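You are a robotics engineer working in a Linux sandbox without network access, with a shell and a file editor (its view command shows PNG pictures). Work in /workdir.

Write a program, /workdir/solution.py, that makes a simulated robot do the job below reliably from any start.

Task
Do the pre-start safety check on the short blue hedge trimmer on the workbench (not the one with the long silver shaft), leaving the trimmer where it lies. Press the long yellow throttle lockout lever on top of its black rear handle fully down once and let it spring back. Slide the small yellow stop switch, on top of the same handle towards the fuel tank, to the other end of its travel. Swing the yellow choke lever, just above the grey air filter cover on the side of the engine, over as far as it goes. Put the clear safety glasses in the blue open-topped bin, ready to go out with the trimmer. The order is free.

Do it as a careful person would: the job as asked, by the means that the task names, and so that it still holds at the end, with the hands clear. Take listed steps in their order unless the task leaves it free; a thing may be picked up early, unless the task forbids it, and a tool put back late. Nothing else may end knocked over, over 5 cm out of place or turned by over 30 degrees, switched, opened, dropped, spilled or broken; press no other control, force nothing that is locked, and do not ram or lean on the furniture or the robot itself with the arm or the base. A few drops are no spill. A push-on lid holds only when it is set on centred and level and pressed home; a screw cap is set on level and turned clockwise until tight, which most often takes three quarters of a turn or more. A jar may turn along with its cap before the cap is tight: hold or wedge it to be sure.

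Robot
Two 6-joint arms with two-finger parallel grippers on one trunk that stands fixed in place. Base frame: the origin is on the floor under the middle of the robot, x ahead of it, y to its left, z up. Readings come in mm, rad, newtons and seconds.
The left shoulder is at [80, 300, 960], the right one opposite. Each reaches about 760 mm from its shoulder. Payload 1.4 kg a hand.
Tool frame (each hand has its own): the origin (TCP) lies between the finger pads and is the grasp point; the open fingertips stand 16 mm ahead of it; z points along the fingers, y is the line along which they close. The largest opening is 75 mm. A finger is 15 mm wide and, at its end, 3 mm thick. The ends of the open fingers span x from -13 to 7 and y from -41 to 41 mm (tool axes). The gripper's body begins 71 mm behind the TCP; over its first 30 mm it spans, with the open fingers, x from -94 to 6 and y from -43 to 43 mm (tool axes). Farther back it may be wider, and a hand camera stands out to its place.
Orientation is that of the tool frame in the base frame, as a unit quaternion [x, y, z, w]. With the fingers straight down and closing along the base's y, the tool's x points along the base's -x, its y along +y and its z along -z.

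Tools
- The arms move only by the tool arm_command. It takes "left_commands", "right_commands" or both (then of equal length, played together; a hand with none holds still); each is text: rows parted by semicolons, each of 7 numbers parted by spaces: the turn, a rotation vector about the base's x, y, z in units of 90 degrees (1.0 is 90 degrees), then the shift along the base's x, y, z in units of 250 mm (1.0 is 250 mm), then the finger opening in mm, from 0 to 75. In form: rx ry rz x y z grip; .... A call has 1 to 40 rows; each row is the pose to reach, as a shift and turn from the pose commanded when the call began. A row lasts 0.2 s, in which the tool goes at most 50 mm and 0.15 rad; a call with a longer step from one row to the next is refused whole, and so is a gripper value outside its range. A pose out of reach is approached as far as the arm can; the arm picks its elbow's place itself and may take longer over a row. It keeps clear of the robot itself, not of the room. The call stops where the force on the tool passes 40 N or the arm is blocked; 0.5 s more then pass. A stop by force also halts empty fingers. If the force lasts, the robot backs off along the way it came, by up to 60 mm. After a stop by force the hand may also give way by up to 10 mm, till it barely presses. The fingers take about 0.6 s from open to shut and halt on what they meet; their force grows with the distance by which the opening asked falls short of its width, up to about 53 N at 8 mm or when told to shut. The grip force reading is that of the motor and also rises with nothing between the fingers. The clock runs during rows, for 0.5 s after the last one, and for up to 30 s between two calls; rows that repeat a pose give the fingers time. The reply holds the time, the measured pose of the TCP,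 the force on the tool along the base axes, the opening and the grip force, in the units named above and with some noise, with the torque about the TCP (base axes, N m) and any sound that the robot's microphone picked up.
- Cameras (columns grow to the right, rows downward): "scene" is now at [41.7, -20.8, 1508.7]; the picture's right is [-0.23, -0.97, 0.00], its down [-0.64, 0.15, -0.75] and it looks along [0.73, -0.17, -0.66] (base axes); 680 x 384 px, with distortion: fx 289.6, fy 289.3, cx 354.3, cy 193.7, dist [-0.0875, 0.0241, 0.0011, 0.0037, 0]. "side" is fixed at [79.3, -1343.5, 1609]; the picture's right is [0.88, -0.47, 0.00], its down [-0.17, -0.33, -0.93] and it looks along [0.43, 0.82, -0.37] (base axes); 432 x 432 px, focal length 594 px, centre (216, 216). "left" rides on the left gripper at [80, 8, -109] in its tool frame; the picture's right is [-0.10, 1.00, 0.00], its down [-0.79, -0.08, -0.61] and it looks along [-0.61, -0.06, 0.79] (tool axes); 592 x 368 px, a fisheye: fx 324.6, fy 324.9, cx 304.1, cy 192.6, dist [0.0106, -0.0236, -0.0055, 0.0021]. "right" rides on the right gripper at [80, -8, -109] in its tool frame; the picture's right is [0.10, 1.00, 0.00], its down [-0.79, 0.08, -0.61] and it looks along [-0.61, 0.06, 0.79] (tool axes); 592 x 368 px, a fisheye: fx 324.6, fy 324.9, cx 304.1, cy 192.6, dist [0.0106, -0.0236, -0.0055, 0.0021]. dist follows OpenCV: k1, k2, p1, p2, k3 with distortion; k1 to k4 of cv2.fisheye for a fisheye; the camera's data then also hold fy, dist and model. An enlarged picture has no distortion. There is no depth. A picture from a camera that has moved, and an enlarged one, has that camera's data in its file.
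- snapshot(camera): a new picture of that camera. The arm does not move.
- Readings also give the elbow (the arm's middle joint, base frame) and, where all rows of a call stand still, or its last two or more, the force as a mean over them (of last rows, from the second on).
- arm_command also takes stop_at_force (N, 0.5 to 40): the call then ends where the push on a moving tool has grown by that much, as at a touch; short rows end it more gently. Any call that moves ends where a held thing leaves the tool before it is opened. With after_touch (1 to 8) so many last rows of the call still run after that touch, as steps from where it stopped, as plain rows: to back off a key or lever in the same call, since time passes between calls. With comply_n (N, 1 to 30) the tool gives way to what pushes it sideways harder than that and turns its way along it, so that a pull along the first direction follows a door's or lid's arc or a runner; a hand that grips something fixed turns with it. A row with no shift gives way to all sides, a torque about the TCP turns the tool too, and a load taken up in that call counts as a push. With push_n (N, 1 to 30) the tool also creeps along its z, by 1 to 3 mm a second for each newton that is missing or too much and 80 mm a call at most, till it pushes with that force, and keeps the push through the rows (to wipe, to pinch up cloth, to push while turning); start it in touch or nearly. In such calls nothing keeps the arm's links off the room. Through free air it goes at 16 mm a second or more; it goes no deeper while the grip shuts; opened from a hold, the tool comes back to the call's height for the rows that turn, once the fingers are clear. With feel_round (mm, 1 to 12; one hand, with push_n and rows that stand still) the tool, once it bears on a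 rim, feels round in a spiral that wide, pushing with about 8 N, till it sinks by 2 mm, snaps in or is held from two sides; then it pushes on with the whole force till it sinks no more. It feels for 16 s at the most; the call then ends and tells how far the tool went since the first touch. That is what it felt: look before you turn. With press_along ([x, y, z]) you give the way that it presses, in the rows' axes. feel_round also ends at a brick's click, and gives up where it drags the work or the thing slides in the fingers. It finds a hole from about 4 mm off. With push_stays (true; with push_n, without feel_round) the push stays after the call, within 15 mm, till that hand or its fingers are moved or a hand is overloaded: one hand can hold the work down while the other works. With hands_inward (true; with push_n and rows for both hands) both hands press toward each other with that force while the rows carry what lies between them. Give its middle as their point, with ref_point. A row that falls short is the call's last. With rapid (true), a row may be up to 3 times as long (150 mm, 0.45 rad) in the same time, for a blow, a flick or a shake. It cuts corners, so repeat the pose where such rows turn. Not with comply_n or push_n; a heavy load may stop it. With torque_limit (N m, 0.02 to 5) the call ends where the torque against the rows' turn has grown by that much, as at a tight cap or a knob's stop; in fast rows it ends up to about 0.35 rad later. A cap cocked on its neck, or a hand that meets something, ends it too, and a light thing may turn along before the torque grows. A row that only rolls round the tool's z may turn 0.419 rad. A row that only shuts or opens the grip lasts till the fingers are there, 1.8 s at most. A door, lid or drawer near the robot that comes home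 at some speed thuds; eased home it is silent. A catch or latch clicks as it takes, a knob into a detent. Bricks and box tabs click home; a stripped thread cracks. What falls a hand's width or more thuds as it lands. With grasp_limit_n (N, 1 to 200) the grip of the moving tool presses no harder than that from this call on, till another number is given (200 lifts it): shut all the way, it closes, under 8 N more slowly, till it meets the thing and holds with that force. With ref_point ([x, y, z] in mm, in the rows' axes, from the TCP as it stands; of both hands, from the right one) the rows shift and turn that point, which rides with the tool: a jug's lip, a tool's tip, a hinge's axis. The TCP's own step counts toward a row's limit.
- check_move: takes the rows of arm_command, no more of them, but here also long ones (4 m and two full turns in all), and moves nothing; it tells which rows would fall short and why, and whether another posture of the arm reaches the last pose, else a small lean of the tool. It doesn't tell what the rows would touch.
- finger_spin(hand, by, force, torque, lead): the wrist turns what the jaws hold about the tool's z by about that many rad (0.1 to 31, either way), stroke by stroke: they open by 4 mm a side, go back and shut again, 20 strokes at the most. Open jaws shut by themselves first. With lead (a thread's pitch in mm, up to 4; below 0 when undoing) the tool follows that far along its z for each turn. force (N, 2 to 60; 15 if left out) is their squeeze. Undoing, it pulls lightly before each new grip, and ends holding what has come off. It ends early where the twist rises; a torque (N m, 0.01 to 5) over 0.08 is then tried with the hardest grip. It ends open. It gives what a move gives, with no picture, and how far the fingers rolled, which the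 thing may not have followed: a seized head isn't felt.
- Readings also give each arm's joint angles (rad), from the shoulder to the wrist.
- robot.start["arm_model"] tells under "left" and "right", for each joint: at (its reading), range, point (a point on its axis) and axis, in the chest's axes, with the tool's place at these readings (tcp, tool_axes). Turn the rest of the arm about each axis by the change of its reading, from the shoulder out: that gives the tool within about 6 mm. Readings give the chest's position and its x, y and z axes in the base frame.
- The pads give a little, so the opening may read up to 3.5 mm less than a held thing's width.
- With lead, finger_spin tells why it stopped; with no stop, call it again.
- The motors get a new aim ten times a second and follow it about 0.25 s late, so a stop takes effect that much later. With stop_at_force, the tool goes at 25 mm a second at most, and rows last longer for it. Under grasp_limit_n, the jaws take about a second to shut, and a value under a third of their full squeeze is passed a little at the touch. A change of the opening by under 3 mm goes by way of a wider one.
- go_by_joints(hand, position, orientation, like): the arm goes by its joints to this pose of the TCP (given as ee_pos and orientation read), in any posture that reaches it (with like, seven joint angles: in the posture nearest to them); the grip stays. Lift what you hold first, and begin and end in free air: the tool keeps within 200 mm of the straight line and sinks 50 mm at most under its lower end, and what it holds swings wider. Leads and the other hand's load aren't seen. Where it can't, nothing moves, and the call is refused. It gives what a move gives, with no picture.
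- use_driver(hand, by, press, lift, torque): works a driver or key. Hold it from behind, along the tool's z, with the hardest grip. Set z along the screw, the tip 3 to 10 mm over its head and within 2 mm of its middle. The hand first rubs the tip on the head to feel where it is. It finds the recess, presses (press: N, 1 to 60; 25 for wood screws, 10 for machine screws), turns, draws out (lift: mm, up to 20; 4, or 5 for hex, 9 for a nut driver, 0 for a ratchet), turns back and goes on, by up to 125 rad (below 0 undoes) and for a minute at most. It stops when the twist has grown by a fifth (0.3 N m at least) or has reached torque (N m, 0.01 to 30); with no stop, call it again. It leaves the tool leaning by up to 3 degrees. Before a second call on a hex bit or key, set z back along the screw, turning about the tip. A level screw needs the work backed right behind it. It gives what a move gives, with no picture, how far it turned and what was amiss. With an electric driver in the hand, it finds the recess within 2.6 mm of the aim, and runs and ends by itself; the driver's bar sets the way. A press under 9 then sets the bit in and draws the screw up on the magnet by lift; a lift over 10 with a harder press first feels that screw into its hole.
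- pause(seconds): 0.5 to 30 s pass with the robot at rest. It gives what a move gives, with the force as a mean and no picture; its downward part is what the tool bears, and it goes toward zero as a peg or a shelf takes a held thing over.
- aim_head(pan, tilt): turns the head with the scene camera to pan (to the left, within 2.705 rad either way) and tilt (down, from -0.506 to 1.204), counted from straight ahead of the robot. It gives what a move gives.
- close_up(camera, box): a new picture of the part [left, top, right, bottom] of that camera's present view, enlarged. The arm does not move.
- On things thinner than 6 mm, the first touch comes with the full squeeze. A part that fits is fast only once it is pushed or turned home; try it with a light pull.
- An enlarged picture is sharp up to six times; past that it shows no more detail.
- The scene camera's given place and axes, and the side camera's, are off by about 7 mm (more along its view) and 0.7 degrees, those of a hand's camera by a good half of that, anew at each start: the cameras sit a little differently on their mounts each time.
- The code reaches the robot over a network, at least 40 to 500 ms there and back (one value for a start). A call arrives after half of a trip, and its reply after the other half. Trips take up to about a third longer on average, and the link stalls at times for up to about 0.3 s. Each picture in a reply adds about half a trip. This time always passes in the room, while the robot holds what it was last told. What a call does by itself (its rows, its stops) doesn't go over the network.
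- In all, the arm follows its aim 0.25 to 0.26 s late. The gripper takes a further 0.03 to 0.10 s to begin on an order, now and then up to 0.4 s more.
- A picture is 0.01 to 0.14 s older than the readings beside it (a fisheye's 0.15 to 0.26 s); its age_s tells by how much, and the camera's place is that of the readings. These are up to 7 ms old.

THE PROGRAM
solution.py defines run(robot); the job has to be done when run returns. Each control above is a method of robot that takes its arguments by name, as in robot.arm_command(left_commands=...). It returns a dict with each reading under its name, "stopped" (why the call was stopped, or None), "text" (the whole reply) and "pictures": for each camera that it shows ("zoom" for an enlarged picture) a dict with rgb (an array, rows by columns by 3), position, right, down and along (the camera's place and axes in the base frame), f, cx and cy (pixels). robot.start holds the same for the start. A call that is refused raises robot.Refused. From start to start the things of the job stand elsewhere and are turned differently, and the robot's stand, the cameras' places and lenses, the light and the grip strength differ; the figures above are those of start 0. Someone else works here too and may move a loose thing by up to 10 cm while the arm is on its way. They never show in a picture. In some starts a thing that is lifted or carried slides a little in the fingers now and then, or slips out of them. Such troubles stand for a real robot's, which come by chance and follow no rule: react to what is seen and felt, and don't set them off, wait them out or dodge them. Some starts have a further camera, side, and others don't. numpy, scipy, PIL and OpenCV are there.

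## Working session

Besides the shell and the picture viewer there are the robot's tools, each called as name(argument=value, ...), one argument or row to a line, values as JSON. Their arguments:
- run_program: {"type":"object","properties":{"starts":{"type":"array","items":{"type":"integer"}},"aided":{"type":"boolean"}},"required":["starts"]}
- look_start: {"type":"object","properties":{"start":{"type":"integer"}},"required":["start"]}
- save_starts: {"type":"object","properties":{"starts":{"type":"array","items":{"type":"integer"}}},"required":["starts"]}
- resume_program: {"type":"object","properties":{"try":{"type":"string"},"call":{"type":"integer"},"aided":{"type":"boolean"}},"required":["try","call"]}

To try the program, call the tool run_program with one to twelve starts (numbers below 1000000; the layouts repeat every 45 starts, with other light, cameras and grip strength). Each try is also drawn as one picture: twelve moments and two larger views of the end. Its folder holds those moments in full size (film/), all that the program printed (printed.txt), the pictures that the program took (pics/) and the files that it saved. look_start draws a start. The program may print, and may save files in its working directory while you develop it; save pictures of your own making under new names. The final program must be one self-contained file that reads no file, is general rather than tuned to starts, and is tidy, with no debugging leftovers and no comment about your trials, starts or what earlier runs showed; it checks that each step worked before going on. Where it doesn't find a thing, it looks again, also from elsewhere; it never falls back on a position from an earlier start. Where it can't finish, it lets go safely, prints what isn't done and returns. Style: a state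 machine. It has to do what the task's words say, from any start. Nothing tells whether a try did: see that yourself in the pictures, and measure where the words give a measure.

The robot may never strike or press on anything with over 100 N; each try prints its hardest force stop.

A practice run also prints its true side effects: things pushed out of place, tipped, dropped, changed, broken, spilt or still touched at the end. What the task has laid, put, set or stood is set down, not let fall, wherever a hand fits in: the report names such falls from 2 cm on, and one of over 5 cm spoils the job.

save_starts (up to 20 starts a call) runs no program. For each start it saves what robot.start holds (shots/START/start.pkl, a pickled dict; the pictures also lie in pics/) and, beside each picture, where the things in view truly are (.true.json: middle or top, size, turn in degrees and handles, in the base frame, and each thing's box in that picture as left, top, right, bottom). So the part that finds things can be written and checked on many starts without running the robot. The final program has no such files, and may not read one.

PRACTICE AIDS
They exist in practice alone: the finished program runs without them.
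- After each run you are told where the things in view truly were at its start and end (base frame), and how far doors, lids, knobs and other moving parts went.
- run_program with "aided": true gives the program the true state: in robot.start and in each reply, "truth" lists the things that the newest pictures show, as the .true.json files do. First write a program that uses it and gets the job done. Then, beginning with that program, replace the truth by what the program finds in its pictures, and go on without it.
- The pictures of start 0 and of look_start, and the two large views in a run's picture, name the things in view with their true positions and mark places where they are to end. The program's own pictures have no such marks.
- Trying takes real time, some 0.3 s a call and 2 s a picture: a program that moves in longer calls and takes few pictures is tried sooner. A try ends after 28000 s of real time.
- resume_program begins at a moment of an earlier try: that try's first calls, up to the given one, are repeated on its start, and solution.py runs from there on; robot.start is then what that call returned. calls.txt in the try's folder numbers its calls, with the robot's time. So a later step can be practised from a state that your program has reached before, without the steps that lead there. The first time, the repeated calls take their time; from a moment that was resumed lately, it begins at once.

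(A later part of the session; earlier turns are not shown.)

```bash
cd /workdir/dev; cat src/38_plan.py src/50_job.py
```

```text
# ---------------------------------------------------------------- planning the glasses' way
#
# A "room" is a list of (pose, boxes) to keep clear of. A "load" is the glasses' pose in the tool frame.

GROUND = vec([-2000, 2000, -2000, 2000, -500, 0])
BENCH = Pose(np.eye(3), BENCH_Z * UP), GROUND
PINCH_GAP, RELEASE_GAP, EMPTY_GAP = 22, 16, 1.2
STAND_OFF = 70                  # how far back the hand first looks at the glasses
LIFTS = (12, 30, 55, 90, 130)   # the heights at which the way into the bin is checked


def clearance(room, centres, radii):
    gaps = [(box_distance(place.local(centres), boxes) - radii).min(-1) for place, boxes in room]
    return np.nan_to_num(np.min(gaps, 0), nan=-100)


def shortfall(value, needed, liked):
    """A cost that is mild below what is liked and steep below what is needed."""
    return 0.6 * np.maximum(liked - value, 0) + 20 * np.maximum(needed - value, 0)


@functools.cache
def pinches():
    """Ways to pinch the lens across its brow. Returns the hand's poses in the glasses' frame, each at
    several leans and first upright, and how tightly the fingers fit between the lens and the temples."""
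    x, flip, dip = grid_of([0, -16, 16, -30, 30, -41, 41, -48, 48], (0, 180), range(30, 109, 6)).T[..., None]
    brow, lean = BROW[np.abs(BROW[:, 0] - x).argmin(1), None], vec(0, -10, 10, -20, 20)
    axes = turn("z", bearing(brow[..., 3:]) + flip) @ turn("x", lean) @ turn("y", 90 + dip)
    hands = Pose(axes, brow[..., :3] - axes @ PAD)
    lens = hands.local(np.vstack([BROW[:, :3], LENS_FOOT]))
    front = np.maximum(outside_fingers(lens, PINCH_GAP), PINCH_GAP / 2 - np.abs(lens[..., 1])) - 2
    back = outside_fingers(hands.local(BEHIND_LENS), PINCH_GAP) - 3
    return hands, 3 * shortfall(np.minimum(front.min(-1), back.min(-1)), 3, 9) + 0.3 * np.abs(lean) + 0.05 * np.abs(x)


def hand_cost(arm, room, poses):
    """How tight it is for the arm to come down to these poses; only at the end may it come close."""
    gaps = [clearance(room, *arm.spheres(arm.raised(poses, height), RELEASE_GAP)) for height in (0, *LIFTS)]
    return shortfall(gaps[0], 1, 3) + shortfall(np.min(gaps[1:], 0), 8, 16) + shortfall(arm.ease(poses), 5, 8)


def load_cost(hands, load):
    """How far the glasses would drop from hands at these poses in the bin's frame, and how tight they fit."""
    points = hands(load(GLASSES))
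    low = points[..., 2].min(-1) - BIN_FLOOR
    fall = hands(load(GLASSES_MIDDLE))[..., 2] - GLASSES_MIDDLE[2] - BIN_FLOOR
    inside = (vec(70, 110) - np.abs(points[..., :2]).max(-2)).min(-1)
    return np.maximum(fall, 0) + np.maximum(fall - 30, 0) + 0.5 * np.abs(low - 2) + shortfall(low, 0, 0) + shortfall(inside, 5, 12)


def placing_cost(arm, room, bin_pose, hands, load):
    poses = bin_pose @ hands
    walls = [clearance([(bin_pose, BIN_WALLS)], arm.raised(poses, height)(load(GLASSES)), 2) for height in LIFTS]
    return hand_cost(arm, room, poses) + np.nan_to_num(load_cost(hands, load)) + shortfall(np.min(walls, 0), 3, 8)


def hands_in_bin(arm, room, bin_pose, rng):
    """A random choice of the poses that the hand can take in or just over the bin, and their costs."""
    count = 50000
    axes = turn("z", bearing(bin_pose.p - arm.base) - bin_pose.yaw)
    for axis, low, high in (("y", 90, 195), ("x", -55, 55), ("z", -110, 110)):
        axes = axes @ turn(axis, rng.uniform(low, high, count))
    hands = at_tip(axes, rng.uniform([-62, -110, 12], [62, 105, 135], (count, 3)))
    hands = hands[arm.ease(bin_pose @ hands) > 4][:9000]
    hands = hands[clearance(room, *arm.spheres(bin_pose @ hands, RELEASE_GAP)) > 1][:2500]
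    return hands, hand_cost(arm, room, bin_pose @ hands)


def improve_placing(arm, room, bin_pose, hand, load, rng, sizes=np.geomspace(1, 0.12, 12)):
    """Nudges the hand's pose in the bin towards the gentlest release; returns it and its cost."""
    for size in sizes:
        noise = np.vstack([np.zeros(6), rng.normal(size=(120, 6)) * size])
        tries = at_tip(Rotation.from_rotvec(0.15 * noise[:, :3]).as_matrix() @ hand.R, hand(TIP) + 12 * noise[:, 3:])
        costs = placing_cost(arm, room, bin_pose, tries, load)
        hand = tries[costs.argmin()]
    return hand, costs.min()


def pinch_costs(arm, room, glasses):
    """How tight it is to come to each of the pinches and to lift the glasses, and how little is seen."""
    hands, costs = pinches()
    costs = np.where((costs < 40) & (arm.ease(glasses @ hands) > 0), costs, np.inf)
    near = np.isfinite(costs)
    hands, poses = hands[near], glasses @ hands[near]
    way = [poses.backed(distance) for distance in (0, 30, STAND_OFF)] + [arm.raised(poses, height) for height in (25, 55)]
    gap = np.min([clearance(room, *arm.spheres(pose, PINCH_GAP)) for pose in way], 0)
    seen = arm.can_see(hands.backed(30).local(GLASSES_LINES))
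    for place, boxes in room:
        seen &= ~behind_boxes(place.local(way[1](HAND_CAMERA))[:, None], place.local(glasses(GLASSES_LINES)), boxes)
    costs[near] += (shortfall(gap, 5, 12) + shortfall(np.min([arm.ease(pose) for pose in way], 0), 3, 9)
                    + shortfall(30 * seen.mean(1), 18, 30))
    return costs


def plan_transfer(arm, room, glasses, bin_pose, rng):
    """Chooses a pinch together with a release. Returns the hand's pose in the glasses' frame, the
    load that it gives, and the hand's pose in the bin's frame."""
    hands, tightness = hands_in_bin(arm, room, bin_pose, rng)
    options = []
    for leans, costs in zip(pinches()[0], pinch_costs(arm, room, glasses)):
        if len(tightness) and costs.min() < 60:
            load = leans[0].inverse()
            more = tightness + load_cost(hands, load)
            options.append((costs.min() + more.min(), costs.min(), leans[costs.argmin()], load, hands[more.argmin()]))
    plans = []
    for _, cost, hand, load, release in sorted(options, key=lambda option: option[0])[:8]:
        release, more = improve_placing(arm, room, bin_pose, release, load, rng)
        plans.append((cost + more, hand, load, release))
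    if not plans:
        raise Trouble("there is no way to take the glasses to the bin")
    best = min(plans, key=lambda plan: plan[0])
    note("plan", len(tightness), len(options), round(best[0]), [round(o[1]) for o in options if o[3] is best[2]], describe(arm, room, glasses, bin_pose, *best[1:]))  #DEV
    return best[1:]


# ---------------------------------------------------------------- the job

class Job:
    """A state machine: each state is a method that returns the next one, or None at the end."""

    TASKS = {"glasses": "putting the safety glasses in the bin", "lever": "pressing the throttle lockout lever",
             "switch": "sliding the stop switch", "choke": "swinging the choke lever"}
    TRIES = 5        # for each task
    PATIENCE = 16    # troubles in all

    def __init__(self, robot):
        self.robot = robot
        self.arms = [Arm(robot, side) for side in ("left", "right")]
        self.head = Head(robot)
        self.things = self.trimmer, self.bin, self.glasses = Trimmer(), Bin(), Glasses()
        self.rng = np.random.default_rng(0)
        self.done = dict.fromkeys(self.TASKS, False)
        self.tries, self.troubles = collections.Counter(), 0
        self.sighted = {}       # where each thing was found
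        self.arm = None         # the arm at work
        self.load = None        # the glasses' pose in its tool frame, while it holds them
        self.taken_at = None    # where it picked them up
        self.release = None     # where in the bin's frame it is to let them go

    # ---- states

    def stow(self):
        """Brings the hands up from in front of the bench."""
        self.trimmer.pose = self.trimmer.guess(self.head.view)
        for arm in self.arms:
            x, y, z = arm.pose.p
            arm.move(Pose(arm.pose.R, [x - 15, y, max(z, BENCH_Z + 90)]))
            arm.play(arm.path((arm.posture_at(arm.pose)[0], *FOLDED)))
        return self.survey

    def survey(self):
        """Rests the arms, finds the trimmer and reads how its switch and choke stand."""
        for arm in self.arms:
            self.clear_view(arm)
        self.arm = None
        self.head.face(self.work_area().mean(0))
        if not self.find(self.trimmer, self.wide_views()):
            raise Trouble("the trimmer could not be found")
        self.done.update({name: self.trimmer.states[name] > 0.91 for name in ("switch", "choke")})
        return self.next_task

    def next_task(self):
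        states = {"glasses": self.find_glasses, "lever": self.press_lever,
                  "switch": self.slide_switch, "choke": self.swing_choke}
        for task, state in states.items():
            if not self.done[task] and self.tries[task] < self.TRIES:
                self.tries[task] += 1
                note("TASK", task, self.tries[task])  #DEV
                return state
        return self.finish

    def find_glasses(self):
        self.glasses.pose = None
        if not self.find(self.bin, self.wide_views()):
            raise Trouble("the bin could not be found")
        if self.find(self.glasses, self.close_views()) and not self.bin.holds(self.glasses.pose(GLASSES_MIDDLE)):
            return self.pick_glasses
        return self.inspect_bin

    def pick_glasses(self):
        glasses, arm = self.glasses, self.take_up(self.arm_near(self.bin))
        hand, load, self.release = plan_transfer(arm, self.room(glasses), glasses.pose, self.bin.pose, self.rng)
        self.travel(arm, arm.posture_at(glasses.pose @ hand.backed(STAND_OFF)), PINCH_GAP)
        self.look(glasses, hand.p, 24)
        self.bring(glasses, hand.backed(32), vec(6, 3, 3))
        self.bring(glasses, hand, vec(5, 3, 3), step=10)
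        arm.set_fingers(0, 15)
        note("gap", arm.gap)  #DEV
        if arm.gap < EMPTY_GAP:
            raise Trouble("the fingers missed the glasses")
        arm.trail, self.load, self.taken_at = [], load, arm.pose
        arm.move(arm.raised(arm.pose, 55), step=15)
        self.check_load(arm.look())
        return self.carry_glasses

    def carry_glasses(self):
        """Takes the glasses to where the hand has a good view of the bin, and makes sure where that stands."""
        arm = self.arm
        hover = arm.posture_at(self.over_bin(160))
        postures = arm.posture_at(self.viewpoints(self.bin.pose(BIN_MIDDLE), range(20, 70, 8), (260, 300, 340, 400),
                                                  span(30, 15), span(90, 30)))
        self.travel(arm, postures[norm(postures - hover).argmin()])
        self.check_load(self.look(self.bin, BIN_MIDDLE, 110))
        self.aim_release(0.7)
        return self.place_glasses

    def place_glasses(self):
        arm = self.arm
        self.travel(arm, arm.posture_at(self.over_bin(150)))
        for height in (150, 90, 45):
            arm.move(self.over_bin(height), step=15)
            arm.mark()
            view = arm.look()
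            self.check_load(view)
            if self.bin.track(view, BIN_MIDDLE):
                self.aim_release(0.2)
        arm.move(self.over_bin(-5), step=8)
        note("release", (self.release.p - self.bin.pose.local(arm.pose.p)).round(1), arm.gap, arm.force); self.bin.track(arm.look(), BIN_MIDDLE); note(GLASSES_TRUE())  #DEV
        arm.set_fingers(RELEASE_GAP)
        self.load, self.glasses.pose = None, None
        arm.retrace()
        return self.inspect_bin

    def inspect_bin(self):
        arm = self.take_up(self.arm_near(self.bin))
        poses = self.viewpoints(self.bin.pose(BIN_MIDDLE), range(30, 90, 8), (260, 320, 400), span(45, 15), span(90, 45))
        self.travel(arm, arm.posture_at(max(poses, key=lambda pose: self.bin.floor_seen(pose(HAND_CAMERA)))), 75)
        self.done["glasses"] = self.bin.shows_contents(self.look(self.bin, BIN_MIDDLE, 30))
        note(GLASSES_TRUE())  #DEV
        if not self.done["glasses"]:
            raise Trouble("the glasses are not seen in the bin")
        return self.next_task

    def press_lever(self):
        arm, trimmer = self.approach("lever", LEVER_GAP), self.trimmer
        for force in (12, 25):
            arm.set_fingers(0, force)
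            self.done["lever"] = abs(arm.gap - HANDLE_GAP) < 4 and not trimmer.lever_is_up(arm.look())
            note("gap", arm.gap, self.done["lever"], TRUE())  #DEV
            if self.done["lever"]:
                break
        arm.set_fingers(LEVER_GAP)
        arm.retrace()
        if not self.done["lever"]:
            raise Trouble("the lockout lever did not go all the way down")
        if not trimmer.lever_is_up(self.look(trimmer, PARTS["lever"][0].mean(0), 8)):
            raise Trouble("the lockout lever was not seen to spring back")
        return self.next_task

    def slide_switch(self):
        arm, trimmer = self.approach("switch", SWITCH_GAP), self.trimmer
        arm.set_fingers(0, 10)
        note("gap", arm.gap)  #DEV
        arm.set_fingers(SWITCH_GAP - 6)
        arm.retrace()
        view = self.look(trimmer, PARTS["switch"][0].mean(0), 8, unsure=["switch"])
        trimmer.states["switch"] = trimmer.state_of(view, "switch")
        self.done["switch"] = trimmer.states["switch"] > 0.8
        if not self.done["switch"]:
            raise Trouble("the stop switch did not go all the way")
        return self.next_task

    def swing_choke(self):
        """Leans the finger on the lever's end and draws it outwards at an even height; the survey checks it."""
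        arm, frame = self.approach("choke", CHOKE_GAP), self.trimmer.pose
        del arm.trail[1:]    # straight out afterwards, so as not to brush the lever back
        hooked = arm.pose.turned(rotation(np.radians(8) * frame.R[:, 0]), arm.pose(RIGHT_TIP))
        arm.move(hooked.shifted((30 - 12 * self.trimmer.states["choke"]) * frame.R[:, 1]), step=6)
        for x in range(-68, -97, -3):
            tip = frame.local(arm.pose(RIGHT_TIP))
            note("  push", tip.round(), arm.force.round())  #DEV
            push = np.clip([x - tip[0], 2, CHOKE_HEIGHT - tip[2]], [-5, 0, -3], [0, 2, 1])
            arm.move(arm.pose.shifted(frame.R @ push))
        arm.retrace()
        return self.survey

    def recover(self):
        """Lets go safely and backs away."""
        if self.arm:
            if not self.load and self.arm.grip == 0:
                self.arm.set_fingers(min(75, self.arm.gap + 18))
            self.arm.retrace()
            if self.load:
                self.put_back()
        return self.survey if self.troubles < self.PATIENCE else self.finish

    def finish(self):
        if self.arm:
            self.travel(self.arm, self.arm.rests[0])
        return None

    def state_after(self, trouble):
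        print(f"Trouble: {trouble}.")
        note("TROUBLE", trouble)  #DEV
        self.troubles += 1
        return self.recover if self.troubles < self.PATIENCE + 3 else None

    def report(self):
        undone = [words for task, words in self.TASKS.items() if not self.done[task]]
        print(f"Not done: {'; '.join(undone)}." if undone else "The whole job is done.")

    # ---- looking round

    def find(self, thing, views):
        if any(thing.search(view, self.head) for view in views):
            self.sighted[thing] = thing.pose
            return True
        return False

    def work_area(self):
        """Points round the trimmer and what lies near it, which the head should be able to see."""
        return self.trimmer.pose(grid_of([-200, 0], np.linspace(-650, 200, 8), [40]))

    def wide_views(self):
        yield self.head.view
        for heading in (0, -45, 45, -80, 80):
            yield self.head.face(turn("z", heading) @ [650, 0, BENCH_Z])

    def close_views(self):
        """Enlarged views of the bench, starting from between the trimmer and the bin."""
        middle = (self.trimmer.pose.p + self.bin.pose.p) / 2 - 120 * self.trimmer.pose.R[:, 0]
        for offset in sorted(grid_of([0, 250], span(700, 350), [0]), key=norm):
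            yield self.head.zoom(middle + self.trimmer.pose.R @ offset, 620)

    def viewpoints(self, point, rises, distances, turns=(0,), rolls=(0,)):
        """Poses in free air and easy reach from which the hand's camera shows the point beyond the fingertips."""
        arm, (rise, distance, aside, roll) = self.arm, grid_of(rises, distances, turns, rolls).T
        sight = tool_axes(bearing(point - arm.base) + aside, rise, roll)
        axes = sight @ turn("y", 20)
        poses = Pose(axes, point - distance[:, None] * sight[:, :, 2] - axes @ HAND_CAMERA)
        poses = poses[(arm.ease(poses) > 8) & (self.leeways(arm, poses).min(0) > 45)]
        if not len(poses.p):
            raise Trouble("there is no place for the hand to look from")
        return poses

    # ---- moving about

    def room(self, *without):
        return [BENCH] + [(thing.pose, thing.boxes) for thing in self.things
                          if thing.pose and thing not in without]

    def leeways(self, arm, poses):
        """How near the arm and its load come to each thing (rows) at each of the poses (columns)."""
        laden = arm is self.arm and self.load
        centres, radii = arm.spheres(poses, 0 if laden else max(arm.gap, 40))
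        if laden:
            centres, radii = np.hstack([centres, poses(self.load(GLASSES))]), np.r_[radii, np.full(len(GLASSES), 2)]
        room = self.room(self.bin, self.glasses if laden else None)
        room += [(self.bin.pose, BIN_BLOCK)] if self.bin.pose else []
        return np.array([clearance([item], centres, radii) for item in room])

    def travel(self, arm, posture, grip=None):
        """To the posture, by that one of several ways which best keeps clear of things."""
        ends = np.array([arm.posture_at(arm.pose), posture], float)
        if not np.isfinite(ends).all():
            raise Trouble(f"the place is out of the {arm.side} arm's reach")
        ways = [[*(ends - np.outer(lifts, np.eye(6)[1])), posture] for lifts in grid_of(*[[0, 8, 16, 28]] * 2)]
        if not self.load:
            ways += [[(ends[1, 0], *FOLDED), posture], [*[(swing, *FOLDED) for swing in ends[:, 0]], posture]]

        def cost(path):
            return (np.maximum(60 - self.leeways(arm, path), 0) ** 2).sum() + 60 * len(path.p)

        best = min((arm.path(*way) for way in ways), key=cost)
        note("  travel", arm.side, len(best.p), self.leeways(arm, best).min(1).round())  #DEV
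        arm.play(best, grip)

    def clear_view(self, arm):
        """Rests the arm where it hides least of the work from the head."""
        sights = np.linspace(self.head.view.eye, self.work_area(), 25)

        def hiding(posture):
            pose, joints = arm.forward(vec(*posture))
            links = np.vstack([np.linspace(arm.base, joints[0], 4), arm.spheres(pose, 0)[0][::3]])
            return self.leeways(arm, pose).min() < 50, (norm(sights[:, :, None] - links).min((0, 2)) < 90).sum()

        self.rest(arm, min(arm.rests, key=hiding))

    def rest(self, arm, posture):
        if np.abs(arm.posture_at(arm.pose) - posture).max() > 5:
            self.travel(arm, posture)

    def arm_near(self, thing):
        return min(self.arms, key=lambda arm: norm(thing.pose.p - arm.base))

    def take_up(self, arm):
        """Makes this the arm at work and folds the other one aside."""
        if arm is not self.arm:
            other, = set(self.arms) - {arm}
            self.rest(other, other.rests[0])
            self.arm = arm
            ARM[0] = arm  #DEV
        if arm.camera_shift is None:
            self.calibrate(arm)
        return arm

    def calibrate(self, arm):
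        """Holds the open hand up against the ceiling to find where its camera sits."""
        for swing in (0, 25, -25):
            self.travel(arm, (self.trimmer.pose.yaw + swing, *RAISED), 75)
            picture = self.robot.close_up(camera=arm.side, box=[174, 20, 434, 280])["pictures"]["zoom"]
            shift = camera_shift(View(picture), arm.pose, arm.gap)
            note("shift", arm.side, shift if shift is None else shift.round(1))  #DEV
            if shift is not None and norm(shift) < 20:
                arm.camera_shift = shift
                return
        raise Trouble(f"the {arm.side} camera does not show the fingertips")

    # ---- working by the hand's camera

    def look(self, thing, target, reach=0, **options):
        view = self.arm.look()
        if not thing.track(view, target, reach, **options):
            raise Trouble(f"the {thing.name} could not be recognised from the hand")
        return view

    def bring(self, thing, goal, tolerance, step=15):
        """Brings the hand to a pose in the thing's frame, correcting by sight."""
        arm, strain = self.arm, np.zeros(3)

        def error(pose):
            return goal(TIP) - thing.pose.local(pose(TIP))

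        arm.mark()
        for attempt in range(15):
            before = norm(error(arm.pose))
            pose = arm.pointing_at(thing.pose(goal(TIP)))
            if attempt == 0 or (np.abs(error(pose)) > 0.8 * tolerance).any():
                pose = thing.pose @ goal
            arm.move(pose, step=step)
            strain = strain + error(arm.pose) if norm(error(arm.pose)) > 0.7 * before else np.zeros(3)
            if attempt > 2: note("   err", error(arm.pose).round(1))  #DEV
            if norm(strain) > 14:
                break
            if attempt % 3 == 2 or (np.abs(error(arm.pose)) < 0.8 * tolerance).all():
                self.look(thing, goal(TIP))
                if (np.abs(error(arm.pose)) < tolerance).all():
                    return
        raise Trouble(f"the hand could not be lined up with the {thing.name}")

    def approach(self, control, grip):
        """Takes the arm that reaches the control best along its route; returns that arm."""
        trimmer, (route_of, skews) = self.trimmer, ROUTES[control]

        def comfort(option):
            arm, skew = option
            ease = min(arm.ease(self.sighted[trimmer] @ pose) for pose, _ in route_of(skew))
            return min(ease, 12) - abs(skew) / 3 + (arm is self.arm)

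        arm, skew = max(itertools.product(self.arms, skews), key=comfort)
        note(control, arm.side, skew, round(comfort((arm, skew))))  #DEV
        route = route_of(skew)
        target = route[-1][0](TIP)
        if norm(self.take_up(arm).pose.p - trimmer.pose(target)) > 160:
            trimmer.pose, middle = self.sighted[trimmer], target * [1, 0.75, 0.85]
            poses = self.viewpoints(trimmer.pose(middle), (20, 10, 30), (330, 380, 290, 450))
            self.travel(arm, arm.posture_at(poses[0]), grip)
            self.look(trimmer, middle, 45)
        self.travel(arm, arm.posture_at(trimmer.pose @ route[0][0]), grip)
        self.look(trimmer, target, 15)
        for pose, tolerance in route[1:]:
            self.bring(trimmer, pose, tolerance, step=max(6, min(15, norm(trimmer.pose(pose.p) - arm.pose.p) / 3)))
        return arm

    def check_load(self, view):
        """Makes sure that the glasses are still held, and sees how they sit in the fingers."""
        arm = self.arm
        note("  load", arm.gap, GLASSES_TRUE())  #DEV
        if arm.gap < EMPTY_GAP:
            self.load, self.glasses.pose = None, None
            raise Trouble("the glasses slipped out of the fingers")
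        self.glasses.pose = arm.pose @ self.load
        hidden = behind_boxes(self.bin.pose.local(view.eye), self.bin.pose.local(self.glasses.pose(GLASSES)), BIN_BOXES)
        if hidden.mean() < 0.1 and self.glasses.track_held(view, arm.pose):
            self.load = arm.pose.inverse() @ self.glasses.pose

    def over_bin(self, height):
        return self.arm.raised(self.bin.pose @ self.release, height)

    def aim_release(self, freedom):
        """Adapts the release to where the bin has just been seen and to how the glasses sit.

        The bin looks tilted by as much as the hand is; the hand's way to it is not."""
        arm, seen = self.arm, self.bin.pose @ self.release
        upright = turn("z", self.sighted[self.bin].yaw) @ self.bin.pose.R.T
        self.bin.pose = self.bin.pose.shifted(seen.turned(upright, arm.pose.p).p - seen.p)
        room = [(self.bin.pose, np.vstack([BIN_BOXES, GROUND])), (self.trimmer.pose, TRIMMER_BOXES)]
        self.release, cost = improve_placing(arm, room, self.bin.pose, self.release, self.load, self.rng,
                                             np.geomspace(freedom, 0.1, 10))
        note("replan", round(cost), describe(arm, room, None, self.bin.pose, self.load.inverse(), self.load, self.release))  #DEV

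    def put_back(self):
        arm = self.arm
        if arm.gap > EMPTY_GAP:
            self.travel(arm, arm.posture_at(arm.raised(self.taken_at, 55)))
            with contextlib.suppress(Trouble):
                arm.move(arm.raised(self.taken_at, 3), step=10)
        arm.set_fingers(PINCH_GAP)
        self.load = None
        arm.move(arm.raised(arm.pose, 70), step=15)


def run(robot):
    job = Job(robot)
    state = job.stow
    while state:
        try:
            state = state()
        except (Trouble, robot.Refused) as trouble:
            state = job.state_after(trouble)
    job.report()
```

```bash
cd /workdir/dev; cat src/20_trimmer.py src/35_find.py src/39_controls.py src/90_dev.py
```

```text
# ---------------------------------------------------------------- the trimmer
#
# Its frame: origin on the bench under the fuel cap, y towards the rear handle, x away from the
# air filter's side.

SCREWS = vec([-14.2, 211.3, 80.4, 3.8, 1], [-14.5, 191.4, 20.2, 3.8, 1], [-14.8, 91.0, 17.3, 2.6, 1],
             [-18.0, 31.8, 23.7, 4.6, 1], [-18.0, 3.3, 23.5, 4.6, 1], [-17.8, 48.0, 84.2, 2.6, 1],
             [-14.7, 103.4, 129.0, 2.4, 1], [-15.0, 86.0, 131.4, 3.6, 1], [-55.3, -163.8, 166.0, 3, -1],
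             [-49.0, -172.6, 126.5, 3, -1], [-49.5, -173.1, 57.5, 3, -1], [-55.6, -53.6, 145.7, 3, -1])
HANDLE_TOP = vec([62, 145], [85, 141.5], [100, 138], [118, 134], [150, 125.5], [170, 117])
SWITCH_TRAVEL = 11 * unit(vec(0, -0.99, 0.15))
CHOKE_PIVOT, CHOKE_TRAVEL = vec(-58, -117, 145.3), 45.0
ENGINE = vec(-55, 55, -186, -30, 30, 181)
TRIMMER_BOXES = vec(ENGINE, [-45, 45, -135, -35, 0, 200], [-62, 15, -62, 8, 190, 212],
                    [-100, -55, -166, -84, 0, 140], [-112, -100, -135, -113, 90, 118],
                    [-48, 48, -40, 48, 0, 130], [-24, 24, -24, 24, 0, 152], [-16, 16, 45, 70, 0, 145],
                    [-16, 16, 70, 170, 0, 120], [-16, 16, 170, 225, 0, 115],
                    [-112, 114, -255, -205, 0, 120], [-112, 114, -272, -226, 120, 211],
                    [-70, 70, -310, -170, 0, 160])


def prism(profile, half_width):
    return vec(*[[x, y, z] for y, z in profile for x in (-half_width, half_width)])


def column(plan, low, high):
    return vec(*[[x, y, z] for x, y in plan for z in (low, high)])


def handle_top(y):
    return np.interp(y, *HANDLE_TOP.T)


COVER = column([(side * x, y) for side in (-1, 1) for x, y in
                [(33.5, -30.2), (53.8, -50.4), (53.8, -173.8), (42.4, -184.5)]], 160.2, 178.8)
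PARTS = {    # the corners of each part's core and the radius by which it is rounded
    "cap": (column([turn("z", a)[:2, 0] * 22.6 for a in range(0, 360, 10)], 131.5, 150.5), 0.8),
    "knob": (box_corners([-105.2, -124.0, 103.7], [3.3, 1.2, 11], -30), 2.5),
    "trigger": (prism([(114.1, 93.4), (112.1, 84.5), (108.9, 76.5), (87.2, 96.7)], 4.3), 1.5),
    "lever": (prism([(117.3, 133), (140.3, 133.4), (151.6, 131.4), (160.2, 128.4), (163, 125.5),
                     (164.7, 116.2)], 3.5), 2.0),
    "switch": (box_corners([0, 79.9, 145], [4.4, 3.0, 2.2], -8.6), 1.3),
    "choke": (box_corners([-62.3, -130.7, 145.3], [10.7, 13.5, 3.6]), 1.3),
}


def part_corners(name, state):
    """The corners of a part in the trimmer's frame after this share of its travel."""
    corners = PARTS[name][0]
    if name == "choke":
        swung = (corners - CHOKE_PIVOT) @ turn("z", CHOKE_TRAVEL * state) + CHOKE_PIVOT
        return np.minimum(swung, [-56.5, np.inf, np.inf])    # the rest lies inside the engine
    return corners + SWITCH_TRAVEL * state


def part_cues(view, pose, name, state, reach):
    radius = PARTS[name][1]
    points, normals = outline(view, pose, part_corners(name, state))
    heights = points[:, 2]
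    clear = {"trigger": heights < 92, "choke": heights > 145, "knob": heights > 0,
             "cap": ~behind_boxes(pose.local(view.eye), points - [0, 3, 0], ENGINE[None])
             }.get(name, heights + radius > handle_top(points[:, 1]) + 2)
    return line_cues(view, pose, points[clear], normals[clear], view.yellow_edges, reach, radius)


def cover_cues(view, pose, reach):
    """The two ends and the near lower edge of the engine's blue cover."""
    points, normals = outline(view, pose, COVER, 3)
    ends = (points[:, 2] > 161) & (points[:, 2] < 177)
    lower = grid_of([-53.8], np.arange(-170, -52, 6), [160.2])
    points = np.vstack([points[ends], lower])
    normals = np.vstack([normals[ends], across(view, pose, lower, vec(0, 1, 0))])
    return line_cues(view, pose, points, normals, view.blue_edges, reach, 1.5)


def trimmer_cues(states):
    """The cues of the fixed parts and of the controls whose states are given."""
    def find(view, pose, reach):
        parts = {"cap": 0, "knob": 0, "trigger": 0, "lever": 0, **states}
        return np.vstack([disc_cues(view, pose, SCREWS, reach), cover_cues(view, pose, reach)]
                         + [part_cues(view, pose, name, state, reach) for name, state in parts.items()])
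    return find


def trimmer_marks(view, softness):
    yellow = vec([-22, 0, 141], [-18, 12, 141], [-18, -10, 141], [-108, -120, 111], [-108, -124, 104],
                 [-108, -128, 97], [-73, -123, 147], [-73, -136, 147], [-5, 140, 132], [-5, 153, 129],
                 [-5, 76, 146], [-5, 104, 88])
    black = vec([-14, 72, 120], [-14, 95, 116], [-14, 125, 120], [-14, 150, 104], [-14, 175, 97],
                [-14, 203, 62], [-14, 191, 38], [-14, 150, 20], [-14, 110, 20], [-14, 60, 24], [-14, 58, 90])
    blue = grid_of([-55], np.linspace(-140, -55, 6), [164, 175])
    return [(blur(yellowness(view.rgb), softness), yellow), (blur(darkness(view.rgb), softness), black),
            (blur(blueness(view.rgb), softness), blue)]


# ---------------------------------------------------------------- finding and following things
#
# `search` finds a thing anew in a picture and has the head check it closely; `track` follows it in
# a picture from a hand. Both tell whether they recognised it.

def grounded(view, pose, points):
    """The pose moved along the line of sight till the lowest of its points is on the bench."""
    ray = pose(points.mean(0)) - view.eye
    return pose.shifted(ray * (BENCH_Z - pose(points)[:, 2].min()) / ray[2])


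def share_seen(view, pose, points, agreeing, least=30):
    return len(agreeing) / max(least, view.shows(view.project(pose(points))).sum())


class Trimmer:
    name, boxes = "trimmer", TRIMMER_BOXES

    def __init__(self):
        self.pose = None
        self.states = {"switch": 0.0, "choke": 0.0}

    @staticmethod
    def guess(view):
        places = grid_of(span(1000, 12), span(1000, 12), [BENCH_Z])
        places = places[(norm(places[:, :2]) < 1000) & (places[:, 0] > 200) & view.shows(view.project(places))]
        return search_bench(view, trimmer_marks(view, 2), Pose(np.eye(3), np.zeros(3)), places, span(60, 10), 12)[0]

    def search(self, view, head):
        before, self.pose = self.pose, self.guess(view)
        close = head.zoom(self.pose([0, 0, 100]), 600)
        if not self.track(close, vec(0, 0, 100), 16, unsure=("switch", "choke")):
            self.pose = before
            return False
        self.states.update({name: self.state_of(close, name) for name in ("switch", "choke")})
        self.pose = grounded(close, self.pose, np.zeros((1, 3)))
        return True

    def track(self, view, target, reach=0, unsure=()):
        cues = trimmer_cues({name: state for name, state in self.states.items() if name not in unsure})
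        pivot = self.pose(target)
        fits = [refine(view, self.pose, cues, reaches, pivot, slack)
                for reaches, slack in (((3, 2, 2), (2, 0.7)), ((7, 4, 2, 2), (4, 1.5)))]
        if reach:
            marks = trimmer_marks(view, 3 * view.pixels_per_mm(pivot))
            for depth in span(reach, 15):
                shifts = grid_of(span(reach, 4), span(reach, 4), [depth]) @ view.axes
                guess = best_match(view, marks, self.pose, shifts)[0]
                fits.append(refine(view, guess, cues, (8, 5, 3, 2), pivot, (15, 4 if reach > 20 else 1.5)))
        pose, agreeing = max(fits, key=lambda fit: fit[1][:, 6].sum())
        found = agreeing[:, 6].sum() > max(20, 0.55 * cues(view, pose, 4)[:, 6].sum())
        log(self, view, pose, f"{agreeing[:, 6].sum():.0f}/{cues(view, pose, 4)[:, 6].sum():.0f}", found, target=target, reach=reach, unsure=unsure)  #DEV
        if found:
            self.pose = pose
        return found

    def state_of(self, view, name):
        """The share of its travel at which the control covers the yellow in the picture best."""
        covered = functools.partial(self.covered, view, yellowness(view.rgb) - 0.2, name)
        note(f"   {name} {max(np.linspace(0, 1.2, 49), key=covered):.2f}", " ".join(f"{covered(s):.0f}" for s in np.linspace(0, 1.2, 7)))  #DEV
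        return max(np.linspace(0, 1, 41), key=covered)

    def lever_is_up(self, view):
        note("  lever area", round(self.covered(view, yellowness(view.rgb), "lever", 0)))  #DEV
        return self.covered(view, yellowness(view.rgb), "lever", 0) > 65

    def covered(self, view, image, name, state):
        """The sum of the image over the part's silhouette, in square mm."""
        corners = self.pose(part_corners(name, state))
        mask = view.silhouette(corners, PARTS[name][1]) * (1 - view.blind)
        return (mask * image).sum() / view.pixels_per_mm(corners[0]) ** 2


class Bin:
    name, boxes = "bin", BIN_BOXES

    def __init__(self):
        self.pose = None

    @staticmethod
    def guess(view):
        """Tries the bin's shape on each large blue patch within reach."""
        _, _, stats, middles = cv2.connectedComponentsWithStats((blueness(view.rgb) > 0.5).astype(np.uint8))
        fits = [(None, 0.75)]
        for area, middle in zip(stats[1:, cv2.CC_STAT_AREA], middles[1:]):
            place = view.on_level(middle, BENCH_Z + BIN_MIDDLE[2])[0]
            if area > 9000 * view.pixels_per_mm(place) ** 2 and norm(place[:2]) < 1200:
                fits.append(Bin.match(view, [Pose(turn("z", yaw), place - BIN_MIDDLE) for yaw in range(0, 360, 12)], 60))
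        return max(fits, key=lambda fit: fit[1])[0]

    @staticmethod
    def match(view, poses, reach):
        blue, shifts = blueness(view.rgb), grid_of(span(reach, 12), span(reach, 12), [0])
        return max((best_match(view, bin_marks(view, pose, blue, 14), pose, shifts) for pose in poses),
                   key=lambda fit: fit[1])

    @staticmethod
    def fit(view, pose, reaches, slack):
        for _ in range(2):
            pose, agreeing = refine(view, pose, bin_cues, reaches, pose(BIN_MIDDLE), slack)
        return pose, share_seen(view, pose, bin_outline(view, pose)[0], agreeing)

    def search(self, view, head):
        guess = self.guess(view)
        if guess is None:
            return False
        close = head.zoom(guess(BIN_MIDDLE), 520)
        pose, share = max((self.fit(close, guess.turned(turn("z", flip), guess.p), (25, 12, 6, 3), (15, 1.5))
                           for flip in (0, 180)), key=lambda fit: fit[1])
        log(self, close, pose, f"{share:.2f}", share > 0.55)  #DEV
        if share > 0.55:
            self.pose = grounded(close, pose, np.zeros((1, 3)))
        return share > 0.55

    def track(self, view, target, reach=0):
        fits = [self.fit(view, self.pose, (12, 6, 3), (6, 1.5))]
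        if reach:
            guess = self.match(view, [self.pose.turned(turn("z", yaw), self.pose.p) for yaw in span(24, 8)], reach)[0]
            fits += [self.fit(view, pose, (30, 15, 7, 3), (15, 3)) for pose in (self.pose, guess)]
        pose, share = max(fits, key=lambda fit: fit[1])
        log(self, view, pose, f"{share:.2f}", share > 0.45, reach=reach)  #DEV
        if share > 0.45:
            self.pose = pose
        return share > 0.45

    def holds(self, point):
        return box_distance(self.pose.local(point), BIN_BLOCK) < 0

    def floor_seen(self, eye):
        """How much of the space just over the floor can be seen from there."""
        return 1 - behind_boxes(self.pose.local(eye), BIN_INSIDE, BIN_WALLS).mean()

    def shows_contents(self, view):
        """Whether something pale lies inside, against the blue of the walls and the floor."""
        pixels = grid_of(*(np.arange(0, size, 2.0) for size in view.size))
        eye, rays = self.pose.local(view.eye), view.rays(pixels) @ self.pose.R
        inside = (behind_boxes(eye, eye + 900 * rays, vec([-62, 62, -105, 100, 0, 50]))
                  & ~behind_boxes(eye, eye + 900 * rays, BIN_LABEL + [-6, 6, -4, 0, -6, 6]))
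        pale = inside & view.shows(pixels) & (sample(blueness(view.rgb), pixels) < 0.3)
        note("  pale", round(4 * pale.sum() / view.pixels_per_mm(self.pose.p) ** 2), round(self.floor_seen(view.eye), 2))  #DEV
        return 4 * pale.sum() > 150 * view.pixels_per_mm(self.pose.p) ** 2


class Glasses:
    name, boxes = "glasses", vec([-73, 73, -21, 34, 0, 44])

    def __init__(self):
        self.pose = None

    @staticmethod
    def fit(view, guesses, shifts, yaws, slack):
        """Searches round each guess and fits the likeliest; returns the best pose and the share that agrees."""
        scale = np.median([view.pixels_per_mm(guess(GLASSES_MIDDLE)) for guess in guesses])
        images = ridges(view, scale)
        soft, sharp, fits = glasses_marks(images, 4 * scale), glasses_marks(images, 1.5 * scale), []
        matches = [best_match(view, soft, guess, shifts, yaws) for guess in guesses]
        for pose, _ in sorted(matches, key=lambda match: -match[1])[:8]:
            nudges = grid_of(span(7, 1.4), span(7, 1.4), [0]) @ view.facing(pose.p)
            pose = best_match(view, sharp, pose, nudges, span(6, 2))[0]
            pose, agreeing = refine(view, pose, glasses_cues(images), (6, 4, 3, 2), pose(GLASSES_MIDDLE), slack)
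            fits.append((pose, share_seen(view, pose, GLASSES_LINES, agreeing, 55)))
        return max(fits, key=lambda fit: fit[1])

    def search(self, view, head):
        places = grid_of(span(1100, 90), span(1100, 90), [BENCH_Z])
        places = places[(norm(places[:, :2]) < 1100) & view.shows(view.project(places + GLASSES_MIDDLE), -30)]
        pose, share = self.fit(view, [Pose(np.eye(3), place) for place in places],
                               grid_of(span(45, 6), span(45, 6), [0]), range(0, 360, 8), (8, 2))
        log(self, view, pose, f"{share:.2f}", share > 0.5)  #DEV
        if share > 0.5:
            view = head.zoom(pose(GLASSES_MIDDLE), 300)
            pose, share = self.fit(view, [pose], grid_of(span(12, 3), span(12, 3), [0]), span(8, 4), (8, 2))
            log(self, view, pose, f"{share:.2f}", share > 0.6)  #DEV
        if share > 0.6:
            self.pose = grounded(view, pose, GLASSES)
        return share > 0.6

    def track(self, view, target, reach=0):
        images = ridges(view, view.pixels_per_mm(self.pose(GLASSES_MIDDLE)))
        pose, agreeing = refine(view, self.pose, glasses_cues(images), (7, 4, 2.5, 2), self.pose(target), (4, 2))
        fits = [(pose, share_seen(view, pose, GLASSES_LINES, agreeing))]
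        if reach:
            axes = view.facing(self.pose(GLASSES_MIDDLE))
            fits.append(self.fit(view, [self.pose.shifted(depth * axes[2]) for depth in span(reach, 10)],
                                 grid_of(span(reach, 3), span(reach, 3), [0]) @ axes, span(8, 4), (10, 4)))
        pose, share = max(fits, key=lambda fit: fit[1])
        log(self, view, pose, f"{share:.2f}", share > 0.5, target=target, reach=reach)  #DEV
        if share > 0.5:
            self.pose = pose
        return share > 0.5

    def track_held(self, view, tool):
        """Follows the glasses in the fingers, where they may have slid or swung."""
        if self.track(view, self.pose.local(tool.p)):
            return True
        swung = [self.pose.turned(rotation(np.radians(angle) * tool.R[:, 1]), tool.p) for angle in span(70, 7)]
        pose, share = self.fit(view, swung, grid_of(span(18, 3), span(3, 3), span(18, 3)) @ tool.R.T, (0,), (8, 6))
        log(self, view, pose, f"held {share:.2f}", share > 0.6)  #DEV
        if share > 0.6:
            self.pose = pose
        return share > 0.6


# ---------------------------------------------------------------- the ways to the controls
#
# A route lists poses of the hand in the trimmer's frame, each with the tolerance to which it is to
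# be met; the first one is in free air. `skew` turns the hand away from square for an easier reach.

LEVER_GAP, SWITCH_GAP, CHOKE_GAP = 62, 42, 75
RIGHT_TIP, CHOKE_HEIGHT = TIP - [0, CHOKE_GAP / 2, 0], 144
HANDLE_GAP = 34    # with the fingers shut on the handle and the lever down


def lever_route(skew):
    """The open fingers go over and under the handle, behind the trigger, to squeeze the lever down."""
    up = vec(0, 0.326, 0.946)
    axes = rotation(np.radians(skew) * up) @ tool_axes(0, 0, 71)
    end = Pose(axes, vec(3, 151, 133.3) - 21.5 * up).backed(16)
    return [(end.backed(70), None), (end.backed(30), vec(3, 2, 2)), (end, vec(2, 2, 2))]


def switch_route(skew):
    """One finger comes down behind the switch and one before the handle's end, to draw the two together."""
    axes = tool_axes(skew, 12, 15)
    over = at_tip(axes, vec(3, 72, 152))
    return [(over.shifted(turn("z", skew) @ [-63, 0, 8]), None), (over, vec(2, 2, 2)),
            (at_tip(axes, vec(3, 71.5, 139)), vec(2, 2, 1.5))]


def choke_route(skew):
    """The right finger alone slips in between the lever's end and the plug lead."""
    axes = tool_axes(skew + 3, 15)
    steps = [([-135, -144, 172], None), ([-97, -146, 154], vec(6, 3, 3)),
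             ([-82, -147.3, 146.5], vec(3.5, 1, 1.5)), ([-65.5, -147.6, CHOKE_HEIGHT], vec(2, 2, 1.5))]
    return [(Pose(axes, tip - axes @ RIGHT_TIP), tolerance) for tip, tolerance in steps]


ROUTES = {"lever": (lever_route, (0, -8, 8, -16, 16)), "switch": (switch_route, (0, -8, 8, -16, 16)),
          "choke": (choke_route, (0, -6, 8, 16))}
import pickle  #DEV
LOG = []; LAST = {}; ARM = [None]  #DEV
def note(*a):  #DEV
    if __name__ == "sol": print(*a)  #DEV
    else:  #DEV
        with open("notes.txt", "a") as f: print(*a, file=f)  #DEV
def TRUE():  #DEV
    return {t["name"].split()[-2]: t.get("now") for t in LAST.get("truth", []) if t["name"].split()[-2] in ("lockout", "stop", "choke", "throttle")}  #DEV
def describe(arm, room, G, B, hand, load, rel):  #DEV
    pts = rel(load(GLASSES)); lean = np.degrees(norm(rotvec_of((hand @ load).R)))  #DEV
    return f"x={hand.p[0]:.0f} dip={np.degrees(np.arcsin(-load.R[2, 2])):.0f} fwd={load(GLASSES_MIDDLE)[0]:.0f} lean={lean:.0f} q={G and arm.posture_at(G @ hand).round().astype(int).tolist()} -> fall={rel(load(GLASSES_MIDDLE))[2] - 28:.0f} low={pts[:, 2].min() - 3:.0f} tilt={np.degrees(np.arccos((rel @ load).R[2, 2])):.0f} clear={clearance(room, *arm.spheres(B @ rel, RELEASE_GAP)):.0f} q={arm.posture_at(B @ rel).round().astype(int).tolist()}"  #DEV
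def log(thing, view, pose, text, found, **more):  #DEV
    arm = ARM[0] if view.fisheye else None; extra = ""  #DEV
    if arm and thing.pose is not None:  #DEV
        d = thing.pose.inverse() @ pose; tip = pose.local(arm.pose(TIP))  #DEV
        extra = f"j={norm(d(tip) - tip):.0f}/{np.degrees(norm(rotvec_of(d.R))):.0f} tip={tip.round().astype(int)} gap={arm.gap:.0f}"  #DEV
    else: extra = f"{pose.p.round().astype(int)} {pose.yaw:.0f}"  #DEV
    note(f" L{len(LOG)} {thing.name[0]} {text}{'' if found else ' LOST'} {extra}", *(TRUE().values() if thing.name == 'trimmer' else ()))  #DEV
    LOG.append(dict(name=thing.name, view={k: (cv2.imencode('.png', v.astype(np.uint8))[1] if k in ('rgb', 'blind') else v) for k, v in view.__dict__.items() if 'edges' not in k}, pose=(pose.R, pose.p), prior=thing.pose and (thing.pose.R, thing.pose.p), tool=arm and (arm.pose.R, arm.pose.p), gap=arm and arm.gap, states=dict(getattr(thing, 'states', {})), truth=LAST.get("truth"), found=found, **more))  #DEV
    if __name__ != "sol":  #DEV
        with open(f"log{(len(LOG) - 1) // 40}.pkl", "ab") as f: pickle.dump(LOG[-1], f)  #DEV
    LOG[-1] = None  #DEV
def GLASSES_TRUE(): return [(t["centre"], t.get("yaw"), t.get("tilt"), t.get("foot_top_z")) for t in LAST["truth"] if t["name"] in ("safety glasses", "parts bin")]  #DEV
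```

```bash
cd /workdir/dev; for f in gs.py sm.py lh.py pl1.py xg.py xr.py lay.py; do echo "== $f"; cat $f; done; ls /workdir /workdir/dev; ls /workdir/tries 2>/dev/null | tail -8
```

```text
== gs.py
import sys,glob,re
# glasses summary: plan, tracking, release
for d in sorted(sum((glob.glob(f'/workdir/runs/{a}') for a in sys.argv[1:]),[])):
    N=open(d+'/notes.txt').read().split('\n'); out=[]
    for l in N:
        l=re.sub(r'\s+',' ',l).strip().replace('. ',' ').replace('.]',']').replace('.0,',',').replace('.0]',']').replace('[ ','[')
        if l.startswith('TASK lever'): break
        if l.startswith('plan'): out.append(re.sub(r' q=\[[^]]*\]','',l[l.index('x='):]))
        elif l.startswith('replan'): out.append('F'+re.search(r'fall=(\S+)',l)[1])
        elif re.match(r'L\d+ [gb] .*j=',l): out.append(re.sub(r' tip=.*','',l).replace(' j=','j').replace(' 0.','.'))
        elif re.match(r'TROUBLE|~~|!!|release|gap',l): out.append(l[:80])
        elif l.startswith('[(['): m=re.match(r'\[\(\[\S+ \S+ (\S+)\], \S+ (\S+), \[(\S+),',l); out.append(f'z{m[1]} t{m[2]} low{m[3]}')
    print(d.split('/')[-1],' | '.join(out))
== sm.py
import sys,glob,re
for d in sorted(glob.glob(f'/workdir/runs/{sys.argv[1]}_*')):
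    try: N=open(d+'/notes.txt').read().split('\n')
    except: print(d,'no notes'); continue
    print('==',d.split('/')[-1],open(d+'/calls.txt').read().split('\n')[-2][:14])
    out=[]
    for l in N:
        l=re.sub(r'\s+',' ',l).strip().replace('. ',' ').replace('.]',']').replace('.0,',',').replace('.0]',']')
        if l.startswith('plan'): out.append(re.sub(r' q=\[[^]]*\]','',l[l.index('x='):]))
        elif re.match(r'TROUBLE|~~|!!|pale',l) or 'LOST' in l: out.append(l[:90])
        elif l.startswith('TASK') and not l.endswith(' 1'): out.append(l)
        elif l.startswith('gap'): out.append(' '.join(l.split()[:2]))
        elif re.match(r'(switch|choke) \d',l): out.append(l[0]+l.split()[1])
        elif re.match(r'(switch|choke|lever) [lr]',l): out.append(l[0].upper()+l.split()[1][0]+l.split()[2])
    print(' | '.join(out))
== lh.py
from lg import *
ims=[]; cache={}
for a in sys.argv[1:]:
    run,i=a.split(':'); run=run.replace('_','_start'); L=cache.setdefault(run,None) or load(run); cache[run]=L
    for i in i.split(','):
        im=picture(L[int(i)]); im=cv2.resize(im,(494,307),interpolation=cv2.INTER_AREA); cv2.putText(im,run[9:]+':'+i,(5,20),0,.6,(255,255,0),2); ims.append(im)
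sheet(ims,3)
== pl1.py
from pl0 import tr,Rb,tp,time,sys
from sol import *
for s in map(int,sys.argv[1:]) if sys.argv[1:] else range(45):
    t0=time.time(); T=tr.truth(s); r=Rb(); r.start=tr.start(s); o,R,yaw=tr.frame(T); P=Pose(R,o); G=tp(T['safety glasses']); B=tp(T['parts bin'])
    print(s,end=' ')
    try: plan_transfer(Arm(r,'right'),[BENCH,(P,TRIMMER_BOXES),(B,BIN_BOXES)],G,B,np.random.default_rng(0))
    except Trouble as e: print(e)
    if sys.argv[1:]: print(round(time.time()-t0,1))
== xg.py
Job.TASKS = {"glasses": "glasses"}
_init = Job.__init__
def __init__(self, robot):
    _init(self, robot); self.tries.update(lever=9, switch=9, choke=9); self.done["lever"] = True
Job.__init__ = __init__
== xr.py


def run(robot):
    import pickle
    def look(text):
        r = robot.snapshot(camera="right"); ims.append(r["pictures"]["right"]["rgb"][::-1, ::-1]); s = robot.close_up(camera="scene", box=[0, 0, 680, 384]); LAST["truth"] = r.get("truth", []) + s.get("truth", []); note(text, GLASSES_TRUE()[:1])
    ims = []; look(robot.start.get("right_finger_gap"))
    for k in range(5):
        look(robot.arm_command(right_commands="0 0 0 0 0 0.04 16; 0 0 0 0 0 0.08 16")["right_ee_pos"])
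    pickle.dump(ims, open("ims.pkl", "wb"))
== lay.py
from pl0 import *
for s in range(45):
    T=tr.truth(s); o,R,yaw=tr.frame(T); P=Pose(R,o); G=tp(T['safety glasses']); B=tp(T['parts bin']); st=tr.start(s)
    g=P.inverse()@G; b=P.inverse()@B; base=vec(60,-300,0)
    print(s,'T',o[:2].round(),round(yaw),'| G',G.p[:2].round(),round(G.yaw),'r',round(norm((G.p-base)[:2])),'rel',round(G.yaw-bearing(G.p-base)),'| B',B.p[:2].round(),round(B.yaw),'r',round(norm((B.p-base)[:2])),'rel',round(B.yaw-bearing(B.p-base)),'| inT',g.p[:2].round(),b.p[:2].round(), 'side' in st['pictures'])
/workdir:
__pycache__
dev
pics
runs
shots
solution.py
start0

/workdir/dev:
ba.pkl
ba.py
ba0.pkl
bn0.py
bn1.py
bn2.py
bn3.py
build.sh
c1.py
c2.py
c3.py
c4.py
c5.py
c6.py
c7.py
carve.py
dr.py
e1.py
e10.py
e2.py
e3.py
e4.py
e5.py
e6.py
e7.py
e8.py
e9.py
full.py
g2.py
gauge.py
gl.pkl
gl0.py
gl1.py
gl2.py
gs.py
hb.py
lay.py
lay2.py
lg.py
lh.py
lib0.py
lib1.py
lib2.py
lv.py
m0.png
m1.png
m2.png
m3.png
mont.py
old_40_job.py
ov.py
pl0.py
pl1.py
pl2.py
pl3.py
reach.py
reach2.py
reach3.py
reg.py
screws.pkl
screws.py
sfm.py
sfm2.py
sfm3.py
sfm4.py
sfm_m.pkl
sfm_x.pkl
shapes.pkl
shp.py
sm.py
sol.py
src
src_024
src_027
t.py
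t1.py
t2.py
t3.py
t4.py
t5.py
t6.py
t7.py
tab.py
truth.py
v.png
vp.py
vw.py
xc.py
xg.py
xr.py
```

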